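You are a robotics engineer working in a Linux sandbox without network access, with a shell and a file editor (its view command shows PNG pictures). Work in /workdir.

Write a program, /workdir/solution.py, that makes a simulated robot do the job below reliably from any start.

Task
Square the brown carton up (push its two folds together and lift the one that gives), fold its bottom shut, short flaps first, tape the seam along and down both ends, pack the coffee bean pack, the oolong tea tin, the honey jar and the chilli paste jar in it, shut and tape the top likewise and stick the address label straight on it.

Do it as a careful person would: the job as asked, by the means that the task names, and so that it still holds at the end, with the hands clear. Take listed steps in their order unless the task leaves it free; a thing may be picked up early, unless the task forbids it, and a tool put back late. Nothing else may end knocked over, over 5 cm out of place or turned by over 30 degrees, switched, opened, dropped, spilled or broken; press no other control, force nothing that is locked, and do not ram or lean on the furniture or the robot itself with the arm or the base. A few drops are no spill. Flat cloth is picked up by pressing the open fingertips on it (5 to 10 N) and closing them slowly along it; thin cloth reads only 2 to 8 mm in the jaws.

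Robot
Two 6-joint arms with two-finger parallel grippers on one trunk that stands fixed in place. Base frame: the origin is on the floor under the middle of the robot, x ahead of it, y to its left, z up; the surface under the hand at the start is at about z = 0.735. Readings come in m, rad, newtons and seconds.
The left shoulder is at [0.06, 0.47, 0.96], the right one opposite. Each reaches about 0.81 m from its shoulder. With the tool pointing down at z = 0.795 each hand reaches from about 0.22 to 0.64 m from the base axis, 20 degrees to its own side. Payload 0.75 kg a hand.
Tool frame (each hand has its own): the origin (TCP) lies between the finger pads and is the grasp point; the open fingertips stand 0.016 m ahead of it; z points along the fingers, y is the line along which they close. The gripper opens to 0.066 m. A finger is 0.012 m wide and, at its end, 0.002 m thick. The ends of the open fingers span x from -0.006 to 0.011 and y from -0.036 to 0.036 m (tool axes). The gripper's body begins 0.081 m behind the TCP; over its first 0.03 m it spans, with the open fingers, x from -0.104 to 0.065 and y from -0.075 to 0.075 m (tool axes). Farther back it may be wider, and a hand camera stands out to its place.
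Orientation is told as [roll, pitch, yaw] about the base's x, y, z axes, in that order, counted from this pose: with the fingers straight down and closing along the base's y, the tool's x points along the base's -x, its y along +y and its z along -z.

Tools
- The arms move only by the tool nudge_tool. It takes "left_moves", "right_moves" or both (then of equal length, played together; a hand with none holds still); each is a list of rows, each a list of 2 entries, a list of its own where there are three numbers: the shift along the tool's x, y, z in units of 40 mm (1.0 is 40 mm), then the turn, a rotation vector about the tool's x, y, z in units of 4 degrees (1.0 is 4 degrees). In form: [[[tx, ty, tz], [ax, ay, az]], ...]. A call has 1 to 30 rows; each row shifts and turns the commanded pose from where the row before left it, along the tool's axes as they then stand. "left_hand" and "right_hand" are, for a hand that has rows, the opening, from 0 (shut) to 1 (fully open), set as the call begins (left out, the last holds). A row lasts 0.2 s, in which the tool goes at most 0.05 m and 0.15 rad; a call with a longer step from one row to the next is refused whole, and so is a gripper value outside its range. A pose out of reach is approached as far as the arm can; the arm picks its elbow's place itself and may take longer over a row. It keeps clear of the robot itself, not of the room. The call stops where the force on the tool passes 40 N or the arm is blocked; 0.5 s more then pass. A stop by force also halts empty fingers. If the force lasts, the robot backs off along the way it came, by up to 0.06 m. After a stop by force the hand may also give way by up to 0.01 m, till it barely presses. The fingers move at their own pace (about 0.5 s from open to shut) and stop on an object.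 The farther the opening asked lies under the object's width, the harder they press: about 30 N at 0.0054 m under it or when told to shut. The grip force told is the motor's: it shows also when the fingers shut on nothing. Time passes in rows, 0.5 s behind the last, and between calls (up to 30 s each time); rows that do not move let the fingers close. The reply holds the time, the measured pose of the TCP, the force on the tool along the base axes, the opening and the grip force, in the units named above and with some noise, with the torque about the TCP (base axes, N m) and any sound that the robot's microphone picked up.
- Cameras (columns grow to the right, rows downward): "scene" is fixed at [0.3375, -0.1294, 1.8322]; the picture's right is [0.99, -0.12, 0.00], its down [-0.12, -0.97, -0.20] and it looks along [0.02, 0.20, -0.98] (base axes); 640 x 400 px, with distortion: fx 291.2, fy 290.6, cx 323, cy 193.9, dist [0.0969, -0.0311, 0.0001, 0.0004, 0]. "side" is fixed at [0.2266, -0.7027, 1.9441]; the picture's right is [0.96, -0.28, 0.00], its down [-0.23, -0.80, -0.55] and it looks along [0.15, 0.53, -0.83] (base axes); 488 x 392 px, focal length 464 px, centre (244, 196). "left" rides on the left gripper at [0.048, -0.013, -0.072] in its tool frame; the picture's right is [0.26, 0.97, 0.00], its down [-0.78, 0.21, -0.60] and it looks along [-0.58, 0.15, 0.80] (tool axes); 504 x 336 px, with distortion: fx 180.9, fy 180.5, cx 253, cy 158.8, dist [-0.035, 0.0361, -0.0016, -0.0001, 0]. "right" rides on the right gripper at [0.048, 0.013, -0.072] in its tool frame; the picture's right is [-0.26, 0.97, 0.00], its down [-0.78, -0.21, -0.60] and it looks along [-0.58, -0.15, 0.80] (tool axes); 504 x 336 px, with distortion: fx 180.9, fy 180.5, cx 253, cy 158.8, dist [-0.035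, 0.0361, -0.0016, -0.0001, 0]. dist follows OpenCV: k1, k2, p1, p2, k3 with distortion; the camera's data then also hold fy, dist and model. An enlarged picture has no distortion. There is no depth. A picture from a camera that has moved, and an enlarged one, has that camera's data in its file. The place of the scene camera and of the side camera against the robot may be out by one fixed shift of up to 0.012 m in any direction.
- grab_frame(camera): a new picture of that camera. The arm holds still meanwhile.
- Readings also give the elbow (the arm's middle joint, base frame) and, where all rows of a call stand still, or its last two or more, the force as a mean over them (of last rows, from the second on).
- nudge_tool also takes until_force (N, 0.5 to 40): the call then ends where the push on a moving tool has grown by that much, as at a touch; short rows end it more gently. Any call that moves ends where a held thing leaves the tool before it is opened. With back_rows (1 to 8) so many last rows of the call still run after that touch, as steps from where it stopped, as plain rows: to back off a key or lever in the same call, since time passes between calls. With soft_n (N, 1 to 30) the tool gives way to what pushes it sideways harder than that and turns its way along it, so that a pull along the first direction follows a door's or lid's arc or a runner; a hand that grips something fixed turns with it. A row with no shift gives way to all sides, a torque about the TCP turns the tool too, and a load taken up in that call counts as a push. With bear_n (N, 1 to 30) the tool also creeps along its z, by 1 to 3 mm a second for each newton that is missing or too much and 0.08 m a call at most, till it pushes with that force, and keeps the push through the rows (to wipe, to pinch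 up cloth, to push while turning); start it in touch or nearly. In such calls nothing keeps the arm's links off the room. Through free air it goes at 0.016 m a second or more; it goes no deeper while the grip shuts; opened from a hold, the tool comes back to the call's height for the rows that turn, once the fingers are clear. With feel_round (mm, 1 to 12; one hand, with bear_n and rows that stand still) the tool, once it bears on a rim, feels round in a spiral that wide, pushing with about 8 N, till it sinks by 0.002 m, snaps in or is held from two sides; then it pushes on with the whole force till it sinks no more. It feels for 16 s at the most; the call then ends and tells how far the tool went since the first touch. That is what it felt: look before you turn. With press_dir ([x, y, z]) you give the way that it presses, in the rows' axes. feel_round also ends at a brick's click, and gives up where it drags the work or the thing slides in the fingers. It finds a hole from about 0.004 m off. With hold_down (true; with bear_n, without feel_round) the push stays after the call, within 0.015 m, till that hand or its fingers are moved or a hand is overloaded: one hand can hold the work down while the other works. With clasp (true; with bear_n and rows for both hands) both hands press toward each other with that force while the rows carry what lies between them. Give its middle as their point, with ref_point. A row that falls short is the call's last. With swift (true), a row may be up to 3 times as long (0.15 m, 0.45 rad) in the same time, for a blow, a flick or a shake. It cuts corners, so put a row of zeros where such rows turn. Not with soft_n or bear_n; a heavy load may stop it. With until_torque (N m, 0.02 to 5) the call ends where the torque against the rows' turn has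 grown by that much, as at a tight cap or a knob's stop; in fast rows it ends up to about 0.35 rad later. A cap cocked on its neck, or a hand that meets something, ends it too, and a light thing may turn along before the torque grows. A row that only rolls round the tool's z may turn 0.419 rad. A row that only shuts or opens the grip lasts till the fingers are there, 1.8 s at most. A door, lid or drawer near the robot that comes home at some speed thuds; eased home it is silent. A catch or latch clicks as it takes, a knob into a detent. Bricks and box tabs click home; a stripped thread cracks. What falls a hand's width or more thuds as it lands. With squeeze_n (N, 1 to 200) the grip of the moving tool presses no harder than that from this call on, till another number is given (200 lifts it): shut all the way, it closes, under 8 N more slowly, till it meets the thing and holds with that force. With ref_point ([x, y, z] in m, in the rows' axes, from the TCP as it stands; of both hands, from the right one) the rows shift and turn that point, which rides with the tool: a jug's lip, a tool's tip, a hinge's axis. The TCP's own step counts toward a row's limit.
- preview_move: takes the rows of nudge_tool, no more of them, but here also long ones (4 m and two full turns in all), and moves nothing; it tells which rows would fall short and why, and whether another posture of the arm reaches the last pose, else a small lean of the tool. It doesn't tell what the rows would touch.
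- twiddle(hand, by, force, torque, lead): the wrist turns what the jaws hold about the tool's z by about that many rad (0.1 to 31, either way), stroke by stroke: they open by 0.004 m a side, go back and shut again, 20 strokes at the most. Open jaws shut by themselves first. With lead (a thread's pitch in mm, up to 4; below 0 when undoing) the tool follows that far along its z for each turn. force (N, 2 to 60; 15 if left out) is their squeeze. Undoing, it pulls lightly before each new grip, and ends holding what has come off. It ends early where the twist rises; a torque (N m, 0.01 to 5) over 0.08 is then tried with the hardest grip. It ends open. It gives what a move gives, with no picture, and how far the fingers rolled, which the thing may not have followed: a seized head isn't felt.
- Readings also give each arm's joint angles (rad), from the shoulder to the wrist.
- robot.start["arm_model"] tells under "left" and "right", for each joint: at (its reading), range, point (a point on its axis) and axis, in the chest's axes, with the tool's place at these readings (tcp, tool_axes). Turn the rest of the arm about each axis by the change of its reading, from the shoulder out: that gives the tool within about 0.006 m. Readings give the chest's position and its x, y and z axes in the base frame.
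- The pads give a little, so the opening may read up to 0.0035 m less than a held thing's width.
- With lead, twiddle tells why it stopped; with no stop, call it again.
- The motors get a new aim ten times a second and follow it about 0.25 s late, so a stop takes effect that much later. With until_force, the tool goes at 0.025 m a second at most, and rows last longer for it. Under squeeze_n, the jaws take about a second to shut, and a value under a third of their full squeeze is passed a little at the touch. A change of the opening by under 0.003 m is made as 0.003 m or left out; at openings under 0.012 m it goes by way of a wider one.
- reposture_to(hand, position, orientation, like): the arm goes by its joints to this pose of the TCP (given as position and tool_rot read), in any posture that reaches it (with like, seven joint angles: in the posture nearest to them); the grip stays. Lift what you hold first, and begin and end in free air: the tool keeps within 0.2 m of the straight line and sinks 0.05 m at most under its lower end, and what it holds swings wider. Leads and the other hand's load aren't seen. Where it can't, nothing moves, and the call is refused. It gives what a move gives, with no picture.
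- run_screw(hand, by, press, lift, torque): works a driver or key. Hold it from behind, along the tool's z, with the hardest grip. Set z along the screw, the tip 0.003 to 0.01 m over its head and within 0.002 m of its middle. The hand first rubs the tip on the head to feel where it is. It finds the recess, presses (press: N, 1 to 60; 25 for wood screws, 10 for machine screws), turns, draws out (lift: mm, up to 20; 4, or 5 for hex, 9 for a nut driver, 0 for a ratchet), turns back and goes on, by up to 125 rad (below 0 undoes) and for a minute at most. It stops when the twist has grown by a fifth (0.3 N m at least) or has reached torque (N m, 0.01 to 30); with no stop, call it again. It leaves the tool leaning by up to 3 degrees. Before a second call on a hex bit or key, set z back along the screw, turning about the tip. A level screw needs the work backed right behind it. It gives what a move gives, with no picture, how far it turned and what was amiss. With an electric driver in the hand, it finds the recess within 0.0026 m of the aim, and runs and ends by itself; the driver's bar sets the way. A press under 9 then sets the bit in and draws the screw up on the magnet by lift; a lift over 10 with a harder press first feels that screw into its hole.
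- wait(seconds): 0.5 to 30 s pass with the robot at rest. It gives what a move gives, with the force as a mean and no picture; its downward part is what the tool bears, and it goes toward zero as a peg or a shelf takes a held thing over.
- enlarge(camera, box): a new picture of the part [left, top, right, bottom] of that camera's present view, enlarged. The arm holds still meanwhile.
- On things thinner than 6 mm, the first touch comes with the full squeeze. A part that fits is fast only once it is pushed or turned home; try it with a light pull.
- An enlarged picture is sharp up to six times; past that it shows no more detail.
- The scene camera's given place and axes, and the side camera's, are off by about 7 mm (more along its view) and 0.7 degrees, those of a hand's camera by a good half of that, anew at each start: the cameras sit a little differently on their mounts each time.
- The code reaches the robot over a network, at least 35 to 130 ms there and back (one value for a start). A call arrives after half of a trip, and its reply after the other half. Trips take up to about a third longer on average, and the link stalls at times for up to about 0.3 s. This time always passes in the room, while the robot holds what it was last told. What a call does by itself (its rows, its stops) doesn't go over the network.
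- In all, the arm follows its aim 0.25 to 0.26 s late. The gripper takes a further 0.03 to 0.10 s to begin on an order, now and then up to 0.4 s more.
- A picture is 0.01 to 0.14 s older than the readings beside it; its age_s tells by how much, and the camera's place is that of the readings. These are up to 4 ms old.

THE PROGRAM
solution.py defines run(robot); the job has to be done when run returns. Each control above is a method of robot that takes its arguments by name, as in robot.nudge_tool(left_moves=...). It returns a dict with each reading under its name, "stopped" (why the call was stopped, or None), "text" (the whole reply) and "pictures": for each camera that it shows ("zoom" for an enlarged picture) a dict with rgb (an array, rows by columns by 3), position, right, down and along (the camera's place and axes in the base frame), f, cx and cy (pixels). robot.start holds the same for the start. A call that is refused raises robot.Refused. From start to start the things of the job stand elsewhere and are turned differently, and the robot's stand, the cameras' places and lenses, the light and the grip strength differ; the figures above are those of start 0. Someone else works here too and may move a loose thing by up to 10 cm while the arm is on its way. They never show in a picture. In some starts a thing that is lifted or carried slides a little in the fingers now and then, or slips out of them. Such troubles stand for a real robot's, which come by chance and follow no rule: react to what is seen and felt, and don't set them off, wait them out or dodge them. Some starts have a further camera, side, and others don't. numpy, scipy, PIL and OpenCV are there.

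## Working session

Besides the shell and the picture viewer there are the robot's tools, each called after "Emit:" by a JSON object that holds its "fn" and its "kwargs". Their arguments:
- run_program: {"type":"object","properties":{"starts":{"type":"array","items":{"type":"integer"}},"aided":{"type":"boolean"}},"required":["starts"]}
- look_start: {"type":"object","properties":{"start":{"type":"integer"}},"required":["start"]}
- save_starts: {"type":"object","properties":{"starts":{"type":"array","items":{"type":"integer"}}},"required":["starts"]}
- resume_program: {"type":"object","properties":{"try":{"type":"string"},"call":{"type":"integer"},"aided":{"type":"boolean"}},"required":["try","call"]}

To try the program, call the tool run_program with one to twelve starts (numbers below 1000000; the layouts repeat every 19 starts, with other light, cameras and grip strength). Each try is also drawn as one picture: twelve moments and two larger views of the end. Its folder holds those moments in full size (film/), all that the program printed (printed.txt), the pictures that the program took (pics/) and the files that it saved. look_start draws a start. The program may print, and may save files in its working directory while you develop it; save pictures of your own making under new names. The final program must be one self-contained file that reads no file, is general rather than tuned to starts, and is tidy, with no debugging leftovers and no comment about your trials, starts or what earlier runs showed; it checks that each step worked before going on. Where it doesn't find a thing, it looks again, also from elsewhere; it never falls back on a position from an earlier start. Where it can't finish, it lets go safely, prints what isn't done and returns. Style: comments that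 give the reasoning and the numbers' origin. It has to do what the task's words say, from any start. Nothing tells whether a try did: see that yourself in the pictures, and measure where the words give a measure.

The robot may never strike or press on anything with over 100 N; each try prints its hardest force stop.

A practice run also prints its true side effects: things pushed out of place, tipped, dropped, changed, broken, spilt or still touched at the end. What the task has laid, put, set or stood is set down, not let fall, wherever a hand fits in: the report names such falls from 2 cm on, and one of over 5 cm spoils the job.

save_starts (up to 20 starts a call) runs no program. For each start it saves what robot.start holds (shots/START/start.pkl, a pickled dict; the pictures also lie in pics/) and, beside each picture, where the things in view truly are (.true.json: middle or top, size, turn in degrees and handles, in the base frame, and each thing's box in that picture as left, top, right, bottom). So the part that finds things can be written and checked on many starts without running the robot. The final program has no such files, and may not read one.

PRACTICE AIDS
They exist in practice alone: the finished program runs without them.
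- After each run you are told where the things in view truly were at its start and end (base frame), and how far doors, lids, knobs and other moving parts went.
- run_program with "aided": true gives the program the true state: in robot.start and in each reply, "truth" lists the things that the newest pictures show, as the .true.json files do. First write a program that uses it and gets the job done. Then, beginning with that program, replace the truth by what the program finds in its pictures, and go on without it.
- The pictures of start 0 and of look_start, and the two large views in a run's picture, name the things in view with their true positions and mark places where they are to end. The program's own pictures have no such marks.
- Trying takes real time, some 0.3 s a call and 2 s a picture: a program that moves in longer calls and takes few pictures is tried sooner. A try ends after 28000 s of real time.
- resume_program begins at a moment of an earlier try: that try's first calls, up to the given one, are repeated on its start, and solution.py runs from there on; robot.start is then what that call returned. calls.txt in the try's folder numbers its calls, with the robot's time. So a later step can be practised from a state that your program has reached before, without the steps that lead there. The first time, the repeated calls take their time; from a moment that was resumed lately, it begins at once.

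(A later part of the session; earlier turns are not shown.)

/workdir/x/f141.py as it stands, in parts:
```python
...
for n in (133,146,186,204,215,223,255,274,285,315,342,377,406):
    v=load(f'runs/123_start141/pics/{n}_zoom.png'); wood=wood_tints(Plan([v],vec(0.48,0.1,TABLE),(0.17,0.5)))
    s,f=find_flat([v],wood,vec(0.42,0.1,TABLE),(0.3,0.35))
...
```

Emit:
{"fn": "run_program", "kwargs": {"starts": [155,156,157,158,160]}}

```text
start 155: the program ran to its end; ended at 1529 s after 805 calls; force stops 0; side effects: none; picture: runs/130_start155/film.png
truly, at the start (base frame, m): brown carton middle [0.373, 0.016, 0.737], turned -91.0 degrees; coffee bean pack middle [0.516, 0.232, 0.779], turned -172.0 degrees; brown carton inside top [0.329, 0.017, 0.813], turned -91.0 degrees; oolong tea tin middle [0.427, 0.219, 0.776], turned -172.0 degrees; honey jar middle [0.503, 0.321, 0.771], turned -172.0 degrees; chilli paste jar middle [0.414, 0.308, 0.765], turned -172.0 degrees; address label middle [0.394, -0.456, 0.81], turned -90.0 degrees; brown carton back bottom flap middle [0.282, -0.132, 0.746], turned to 0.0 degrees (shut 90.0, open 0.0); brown carton back wall middle [0.37, -0.133, 0.746], turned to 178.0 degrees (shut 90.0, open 0.0); flat produce tray middle [0.465, 0.27, 0.742], turned -172.0 degrees; brown carton front bottom flap middle [0.285, 0.018, 0.737], turned to 0.0 degrees (shut 90.0, open 0.0); brown carton left bottom flap middle [0.289, 0.053, 0.743], turned to 0.0 degrees (shut 90.0, open 0.0); brown carton left wall middle [0.374, 0.051, 0.743], turned to 2.0 degrees (shut 90.0, open 0.0); brown carton back top flap middle [0.459, -0.135, 0.746], turned to 0.0 degrees (shut 90.0, open 0.0); brown carton front top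 flap middle [0.462, 0.015, 0.737], turned to 0.0 degrees (shut 90.0, open 0.0); brown carton left top flap middle [0.459, 0.05, 0.743], turned to 0.0 degrees (shut 90.0, open 0.0)
truly, at the end (base frame, m): brown carton middle [0.488, 0.021, 0.787], turned -91.0 degrees; coffee bean pack middle [0.413, 0.111, 0.781], turned -1.0 degrees; brown carton inside top [0.411, 0.022, 0.743], turned -91.0 degrees; oolong tea tin middle [0.41, -0.062, 0.778], turned 159.0 degrees; honey jar middle [0.409, -0.003, 0.772], turned -25.0 degrees; chilli paste jar middle [0.412, 0.051, 0.766], turned -115.0 degrees; address label middle [0.382, 0.013, 0.841], turned 1.0 degrees
truly, parts that move: brown carton back bottom flap turns from 90 (shut) to 0 (open) degrees: 0 at the start, -0.2 to 90.3 on the way, 90 at the end; brown carton back wall turns from 90 (shut) to 0 (open) degrees: 178 at the start, 45 to 178 on the way, 89.6 at the end; brown carton front bottom flap turns from 90 (shut) to 0 (open) degrees: 0 at the start, -0.2 to 90.3 on the way, 90 at the end; brown carton left bottom flap turns from 90 (shut) to 0 (open) degrees: 0 at the start, -1.1 to 90 on the way, 89.7 at the end; brown carton left wall turns from 90 (shut) to 0 (open) degrees: 2 at the start, 2 to 135 on the way, 90.4 at the end; brown carton back top flap turns from 90 (shut) to 0 (open) degrees: 0 at the start, -54.8 to 90.3 on the way, 90.3 at the end; brown carton front top flap turns from 90 (shut) to 0 (open) degrees: 0 at the start, -58.3 to 90.3 on the way, 90.1 at the end; brown carton left top flap turns from 90 (shut) to 0 (open) degrees: 0 at the start, -43.1 to 97.2 on the way, 89.9 at the end

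start 156: the program ran to its end; ended at 1578 s after 828 calls; force stops 0; side effects: none; picture: runs/130_start156/film.png
truly, at the start (base frame, m): brown carton middle [0.375, 0.031, 0.737], turned -84.0 degrees; coffee bean pack middle [0.396, 0.375, 0.779], turned -49.0 degrees; brown carton inside top [0.331, 0.026, 0.813], turned -84.0 degrees; oolong tea tin middle [0.455, 0.307, 0.776], turned -49.0 degrees; honey jar middle [0.328, 0.316, 0.771], turned -49.0 degrees; chilli paste jar middle [0.387, 0.248, 0.765], turned -49.0 degrees; address label middle [0.394, -0.456, 0.81], turned -90.0 degrees; brown carton back wall middle [0.392, -0.118, 0.746], turned to 178.0 degrees (shut 90.0, open 0.0); brown carton back bottom flap middle [0.303, -0.128, 0.746], turned to 0.0 degrees (shut 90.0, open 0.0); brown carton left wall middle [0.372, 0.066, 0.743], turned to 2.0 degrees (shut 90.0, open 0.0); brown carton front bottom flap middle [0.287, 0.021, 0.737], turned to 0.0 degrees (shut 90.0, open 0.0); brown carton left bottom flap middle [0.287, 0.057, 0.743], turned to 0.0 degrees (shut 90.0, open 0.0); brown carton back top flap middle [0.48, -0.108, 0.746], turned to 0.0 degrees (shut 90.0, open 0.0); brown carton front top flap middle [0.464, 0.041, 0.737], turned to 0.0 degrees (shut 90.0, open 0.0); brown carton left top flap middle [0.456, 0.075, 0.743], turned to 0.0 degrees (shut 90.0, open 0.0); flat produce tray middle [0.391, 0.312, 0.742], turned -49.0 degrees
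truly, at the end (base frame, m): brown carton middle [0.481, 0.026, 0.787], turned -89.0 degrees; coffee bean pack middle [0.404, 0.113, 0.781], turned -180.0 degrees; brown carton inside top [0.405, 0.024, 0.743], turned -89.0 degrees; oolong tea tin middle [0.402, -0.055, 0.778], turned -49.0 degrees; honey jar middle [0.404, 0.0, 0.772], turned 130.0 degrees; chilli paste jar middle [0.4, 0.054, 0.766], turned 67.0 degrees; address label middle [0.374, 0.018, 0.84], turned 2.0 degrees
truly, parts that move: brown carton back wall turns from 90 (shut) to 0 (open) degrees: 178 at the start, 45 to 178 on the way, 89.6 at the end; brown carton back bottom flap turns from 90 (shut) to 0 (open) degrees: 0 at the start, -0.3 to 90.3 on the way, 90 at the end; brown carton left wall turns from 90 (shut) to 0 (open) degrees: 2 at the start, 2 to 135 on the way, 90.4 at the end; brown carton front bottom flap turns from 90 (shut) to 0 (open) degrees: 0 at the start, 0 to 90.3 on the way, 90 at the end; brown carton left bottom flap turns from 90 (shut) to 0 (open) degrees: 0 at the start, -0.9 to 90 on the way, 89.7 at the end; brown carton back top flap turns from 90 (shut) to 0 (open) degrees: 0 at the start, -54.7 to 90.3 on the way, 90.2 at the end; brown carton front top flap turns from 90 (shut) to 0 (open) degrees: 0 at the start, -56.8 to 90.3 on the way, 90.2 at the end; brown carton left top flap turns from 90 (shut) to 0 (open) degrees: 0 at the start, -43 to 96.9 on the way, 89.9 at the end

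start 157: the program ran to its end; ended at 1410 s after 743 calls; force stops 0; side effects: none; picture: runs/130_start157/film.png
truly, at the start (base frame, m): coffee bean pack middle [0.449, 0.445, 0.779], turned 0.0 degrees; brown carton inside top [0.375, 0.085, 0.813], turned -102.0 degrees; oolong tea tin middle [0.539, 0.445, 0.776], turned 0.0 degrees; honey jar middle [0.449, 0.355, 0.771], turned 0.0 degrees; chilli paste jar middle [0.539, 0.355, 0.765], turned 0.0 degrees; address label middle [0.444, -0.406, 0.81], turned -90.0 degrees; brown carton back wall middle [0.386, -0.071, 0.746], turned to 178.0 degrees (shut 90.0, open 0.0); brown carton back bottom flap middle [0.299, -0.052, 0.746], turned to 0.0 degrees (shut 90.0, open 0.0); brown carton front bottom flap middle [0.331, 0.095, 0.737], turned to 0.0 degrees (shut 90.0, open 0.0); brown carton left wall middle [0.426, 0.11, 0.743], turned to 2.0 degrees (shut 90.0, open 0.0); brown carton left bottom flap middle [0.343, 0.128, 0.743], turned to 0.0 degrees (shut 90.0, open 0.0); brown carton back top flap middle [0.472, -0.09, 0.746], turned to 0.0 degrees (shut 90.0, open 0.0); brown carton front top flap middle [0.505, 0.056, 0.737], turned to 0.0 degrees (shut 90.0, open 0.0); brown carton left top flap middle [0.509, 0.092, 0.743], turned to 0.0 degrees (shut 90.0, open 0.0); flat produce tray middle [0.494, 0.4, 0.742], turned 0.0 degrees; red tape gun middle [0.476, -0.267, 0.764], turned 0.0 degrees
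truly, at the end (base frame, m): brown carton middle [0.486, 0.02, 0.787], turned -95.0 degrees; coffee bean pack middle [0.417, 0.115, 0.781], turned 175.0 degrees; brown carton inside top [0.41, 0.027, 0.743], turned -95.0 degrees; oolong tea tin middle [0.4, -0.057, 0.778], turned 175.0 degrees; honey jar middle [0.407, 0.0, 0.772], turned 174.0 degrees; chilli paste jar middle [0.411, 0.054, 0.766], turned 83.0 degrees; address label middle [0.38, 0.024, 0.84], turned -6.0 degrees
truly, parts that move: brown carton back wall turns from 90 (shut) to 0 (open) degrees: 178 at the start, 45 to 178 on the way, 90.9 at the end; brown carton back bottom flap turns from 90 (shut) to 0 (open) degrees: 0 at the start, -0.4 to 90.3 on the way, 90 at the end; brown carton front bottom flap turns from 90 (shut) to 0 (open) degrees: 0 at the start, -0.5 to 90.3 on the way, 90 at the end; brown carton left wall turns from 90 (shut) to 0 (open) degrees: 2 at the start, 2 to 135 on the way, 89.1 at the end; brown carton left bottom flap turns from 90 (shut) to 0 (open) degrees: 0 at the start, -1.4 to 90.3 on the way, 89.7 at the end; brown carton back top flap turns from 90 (shut) to 0 (open) degrees: 0 at the start, -58.9 to 90.3 on the way, 90.3 at the end; brown carton front top flap turns from 90 (shut) to 0 (open) degrees: 0 at the start, -57.6 to 90.3 on the way, 90.1 at the end; brown carton left top flap turns from 90 (shut) to 0 (open) degrees: 0 at the start, -43.6 to 95.4 on the way, 89.9 at the end

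start 158: the program ran to its end; ended at 1610 s after 858 calls; force stops 0; side effects: none; picture: runs/130_start158/film.png
truly, at the start (base frame, m): brown carton middle [0.445, 0.229, 0.737], turned -90.0 degrees; coffee bean pack middle [0.482, 0.45, 0.779], turned -158.0 degrees; brown carton inside top [0.4, 0.229, 0.813], turned -90.0 degrees; oolong tea tin middle [0.399, 0.417, 0.776], turned -158.0 degrees; honey jar middle [0.449, 0.533, 0.771], turned -158.0 degrees; chilli paste jar middle [0.366, 0.5, 0.765], turned -158.0 degrees; address label middle [0.444, -0.256, 0.81], turned -90.0 degrees; brown carton back bottom flap middle [0.356, 0.079, 0.746], turned to 0.0 degrees (shut 90.0, open 0.0); brown carton back wall middle [0.445, 0.079, 0.746], turned to 178.0 degrees (shut 90.0, open 0.0); flat produce tray middle [0.424, 0.475, 0.742], turned -158.0 degrees; red tape gun middle [0.465, -0.101, 0.764], turned 2.0 degrees; brown carton left bottom flap middle [0.36, 0.264, 0.743], turned to 0.0 degrees (shut 90.0, open 0.0); brown carton left wall middle [0.445, 0.264, 0.743], turned to 2.0 degrees (shut 90.0, open 0.0); brown carton front bottom flap middle [0.356, 0.229, 0.737], turned to 0.0 degrees (shut 90.0, open 0.0); brown carton back top flap middle [0.534, 0.079, 0.746], turned to 0.0 degrees (shut 90.0, open 0.0); brown carton left top flap middle [0.53, 0.264, 0.743], turned to 0.0 degrees (shut 90.0, open 0.0)
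truly, at the end (base frame, m): brown carton middle [0.471, 0.126, 0.787], turned -93.0 degrees; coffee bean pack middle [0.399, 0.219, 0.781], turned -2.0 degrees; brown carton inside top [0.394, 0.129, 0.743], turned -93.0 degrees; oolong tea tin middle [0.391, 0.044, 0.778], turned 27.0 degrees; honey jar middle [0.391, 0.093, 0.773], turned -162.0 degrees; chilli paste jar middle [0.391, 0.145, 0.765], turned 12.0 degrees; address label middle [0.366, 0.128, 0.84], turned -4.0 degrees
truly, parts that move: brown carton back bottom flap turns from 90 (shut) to 0 (open) degrees: 0 at the start, 0 to 90.3 on the way, 90 at the end; brown carton back wall turns from 90 (shut) to 0 (open) degrees: 178 at the start, 45 to 178 on the way, 90.3 at the end; brown carton left bottom flap turns from 90 (shut) to 0 (open) degrees: 0 at the start, -23.6 to 90 on the way, 89.7 at the end; brown carton left wall turns from 90 (shut) to 0 (open) degrees: 2 at the start, 2 to 135 on the way, 89.7 at the end; brown carton front bottom flap turns from 90 (shut) to 0 (open) degrees: 0 at the start, -0.1 to 90.3 on the way, 90 at the end; brown carton back top flap turns from 90 (shut) to 0 (open) degrees: 0 at the start, -59.3 to 90.3 on the way, 90.2 at the end; brown carton left top flap turns from 90 (shut) to 0 (open) degrees: 0 at the start, -43.5 to 92.3 on the way, 89.9 at the end; brown carton front top flap turns from 90 (shut) to 0 (open) degrees: 0 at the start, -54.1 to 90.3 on the way, 90.1 at the end
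the chilli paste jar does not show clearly in its place in the carton

start 160: the program ran to its end; ended at 1593 s after 846 calls; force stops 2, the hardest at 74 N; side effects: none; picture: runs/130_start160/film.png
truly, at the start (base frame, m): brown carton middle [0.372, 0.176, 0.737], turned -92.0 degrees; coffee bean pack middle [0.43, 0.433, 0.779], turned -127.0 degrees; brown carton inside top [0.328, 0.178, 0.813], turned -92.0 degrees; oolong tea tin middle [0.375, 0.362, 0.776], turned -127.0 degrees; honey jar middle [0.359, 0.488, 0.771], turned -127.0 degrees; chilli paste jar middle [0.304, 0.417, 0.765], turned -127.0 degrees; address label middle [0.394, -0.306, 0.81], turned -90.0 degrees; brown carton back wall middle [0.366, 0.027, 0.746], turned to 178.0 degrees (shut 90.0, open 0.0); brown carton back bottom flap middle [0.277, 0.03, 0.746], turned to 0.0 degrees (shut 90.0, open 0.0); brown carton back top flap middle [0.454, 0.023, 0.746], turned to 0.0 degrees (shut 90.0, open 0.0); red tape gun middle [0.409, -0.165, 0.764], turned 0.0 degrees; brown carton front bottom flap middle [0.283, 0.18, 0.737], turned to 0.0 degrees (shut 90.0, open 0.0); brown carton front top flap middle [0.461, 0.172, 0.737], turned to 0.0 degrees (shut 90.0, open 0.0); brown carton left wall middle [0.374, 0.211, 0.743], turned to 2.0 degrees (shut 90.0, open 0.0); brown carton left bottom flap middle [0.289, 0.215, 0.743], turned to 0.0 degrees (shut 90.0, open 0.0); brown carton left top flap middle [0.458, 0.208, 0.743], turned to 0.0 degrees (shut 90.0, open 0.0)
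truly, at the end (base frame, m): brown carton middle [0.486, 0.107, 0.787], turned -95.0 degrees; coffee bean pack middle [0.416, 0.2, 0.781], turned -4.0 degrees; brown carton inside top [0.409, 0.113, 0.743], turned -95.0 degrees; oolong tea tin middle [0.402, 0.03, 0.778], turned 53.0 degrees; honey jar middle [0.409, 0.088, 0.772], turned 51.0 degrees; chilli paste jar middle [0.41, 0.142, 0.766], turned -9.0 degrees; address label middle [0.377, 0.109, 0.84], turned -4.0 degrees
truly, parts that move: brown carton back wall turns from 90 (shut) to 0 (open) degrees: 178 at the start, 45 to 178 on the way, 89.7 at the end; brown carton back bottom flap turns from 90 (shut) to 0 (open) degrees: 0 at the start, -0.2 to 90.3 on the way, 90 at the end; brown carton back top flap turns from 90 (shut) to 0 (open) degrees: 0 at the start, -59.2 to 90.3 on the way, 90.3 at the end; brown carton front bottom flap turns from 90 (shut) to 0 (open) degrees: 0 at the start, 0 to 90.3 on the way, 90 at the end; brown carton front top flap turns from 90 (shut) to 0 (open) degrees: 0 at the start, -54.3 to 90.3 on the way, 90.2 at the end; brown carton left wall turns from 90 (shut) to 0 (open) degrees: 2 at the start, 2 to 135 on the way, 90.3 at the end; brown carton left bottom flap turns from 90 (shut) to 0 (open) degrees: 0 at the start, -0.1 to 91.4 on the way, 89.7 at the end; brown carton left top flap turns from 90 (shut) to 0 (open) degrees: 0 at the start, -43 to 94.9 on the way, 89.9 at the end
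While trying to square the carton up: a hand has met something
```

```bash
cd /workdir; for d in runs/129_* runs/130_*; do echo "== $d"; cut -c1-200 $d/printed.txt | head -8; done
```

```text
== runs/129_start150
== runs/129_start151
== runs/129_start152
== runs/129_start153
== runs/129_start154
== runs/130_start155
== runs/130_start156
== runs/130_start157
== runs/130_start158
the chilli paste jar does not show clearly in its place in the carton
== runs/130_start160
While trying to square the carton up: a hand has met something
```

```bash
cd /workdir; cmp solution.py runs/130_start160/solution.py && cmp solution.py runs/129_start150/solution.py && echo same; ls runs/130_start160/film | tr '\n' ' '; python3 -c "
from PIL import Image; print(Image.open('runs/130_start160/film.png').size)"; ls runs/130_start160/pics | grep png | tr '\n' ' ' | sed 's/_zoom.png//g'; grep -n "def taped_to" -A22 solution.py
```

```text
same
00_0s.png 01_47s.png 02_102s.png 03_158s.png 04_235s.png 05_372s.png 06_522s.png 07_803s.png 08_942s.png 09_1111s.png 10_1378s.png 11_1593s.png (1280, 1000)
000_left.png 000_right.png 000_scene.png 000_side.png 004 005 006 007 008 009 010 011 012 013 020_left.png 024_left.png 028_left.png 034_left.png 038_left.png 042_left.png 047_left.png 051_left.png 054_left.png 065_left.png 070_right.png 074_right.png 077_right.png 081_right.png 087_right.png 091_right.png 094_right.png 099_right.png 103_right.png 106_right.png 116_right.png 119_right.png 122 124 125 126 127 128 129 130 131 132 133 138 148 157 183 184 185 186 189 211 212 213 215 219 227 233 247 250 264 269 275 276 281 306 307 312 317 319 324_right.png 326 339 342_right.png 351_right.png 352 360_right.png 363_right.png 370_right.png 375_right.png 384_right.png 390_right.png 396 397 404 408 411 414 417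 422 429_right.png 437_right.png 438 445_right.png 449_right.png 456_right.png 461_right.png 469_right.png 475_right.png 481 482 492 501 513 528 531 544 548 555 557 559 563_left.png 577 579 583_left.png 598 600 604_left.png 619 621 626_left.png 641 646 650 655 662 666 670 674 703 709 713 719_right.png 728_right.png 729 736_right.png 743_right.png 749_right.png 756_right.png 762_right.png 768 769 775 781 784 790 793 797 803_right.png 811_right.png 812 819_right.png 822_right.png 829_right.png 834_right.png 842_right.png 847_right.png 853 854 856 859_right.png 867 874 877 889 896 903 1588:    def taped_to(self):
1589-        """For six stretches of the seam, from right to left: whether the last look showed both edges of tape there."""
1590-        lines = np.array([[[[np.linspace(vec(x * side, y, CARD), vec(x * side, y + 0.035, CARD), 8)]
1591-                            for x in TAPE_HALF + np.arange(-5, 6) / 1000] for side in (1, -1)] for y in np.arange(-3, 3) * 0.035])
1592-        evidence = self.edges.along(self.edges.fine, placed(self.carton.top, lines)).max(-1).mean(-1)
1593-        return evidence > 0.14      # 0.22 to 0.35 with tape, under 0.1 on bare card
1594-
1595-    def label_turn(self, expected):
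1596-        """By how much the label that the last look showed on the carton is turned from a pose; None if none showed.
1597-
1598-        Only its part on the bare flap counts: glare can make the tape as white as it is."""
1599-        plan = Plan([self.edges.view], expected[0], (0.1, 0.1))
1600-        bare = plan.shown & ~plan.cover([placed(self.carton.top, block(Z * CARD, vec(TAPE_HALF + 0.006, LONG, 0)))])
1601-        white = paper(plan, self.wood) * bare
1602-        area, pose = polished(expected, lambda p: total(white, plan.cover([placed(p, block(0, LABEL))])), (0.004, 0.004, 0.1))
1603-        return wrap(heading(pose[1][:, 0]) - heading(expected[1][:, 0])) if area > 1000 else None       # of 4400 square mm
1604-
1605-    def review(self, edges):
1606-        """Finds those of the carton's neighbours anew that a picture of it does not show in their places."""
1607-        view, found = edges.view, []
1608-        hidden = view.hidden | view.cover(self.room.corners("carton"))
1609-        for name in [name for name in self.at if name in self.room.things]:
1610-            pixels = view.pixels(placed(self.at[name], outline(name)))
```

View /workdir/runs/130_start160/film.png

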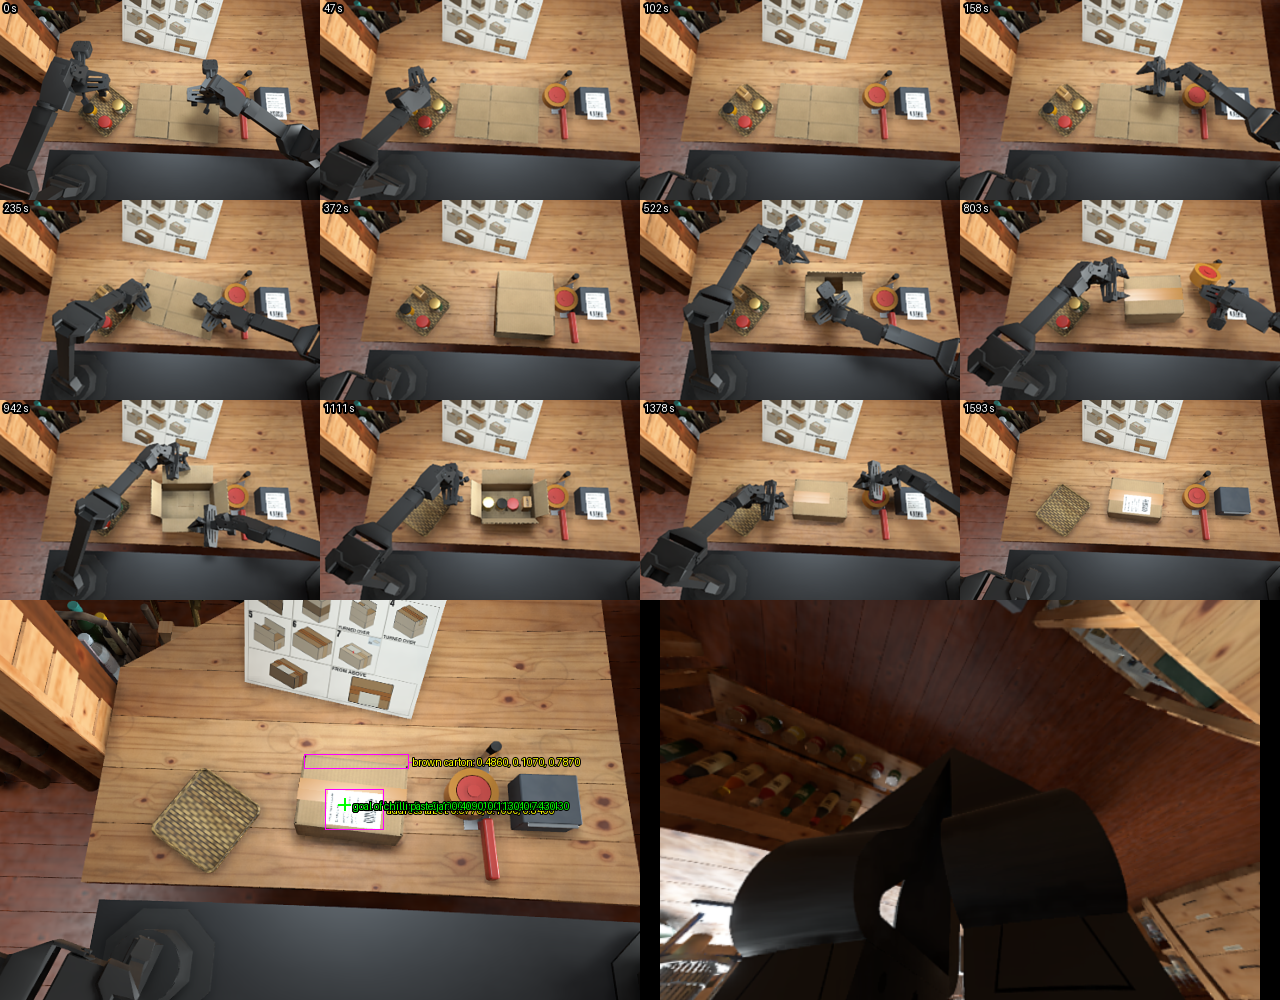

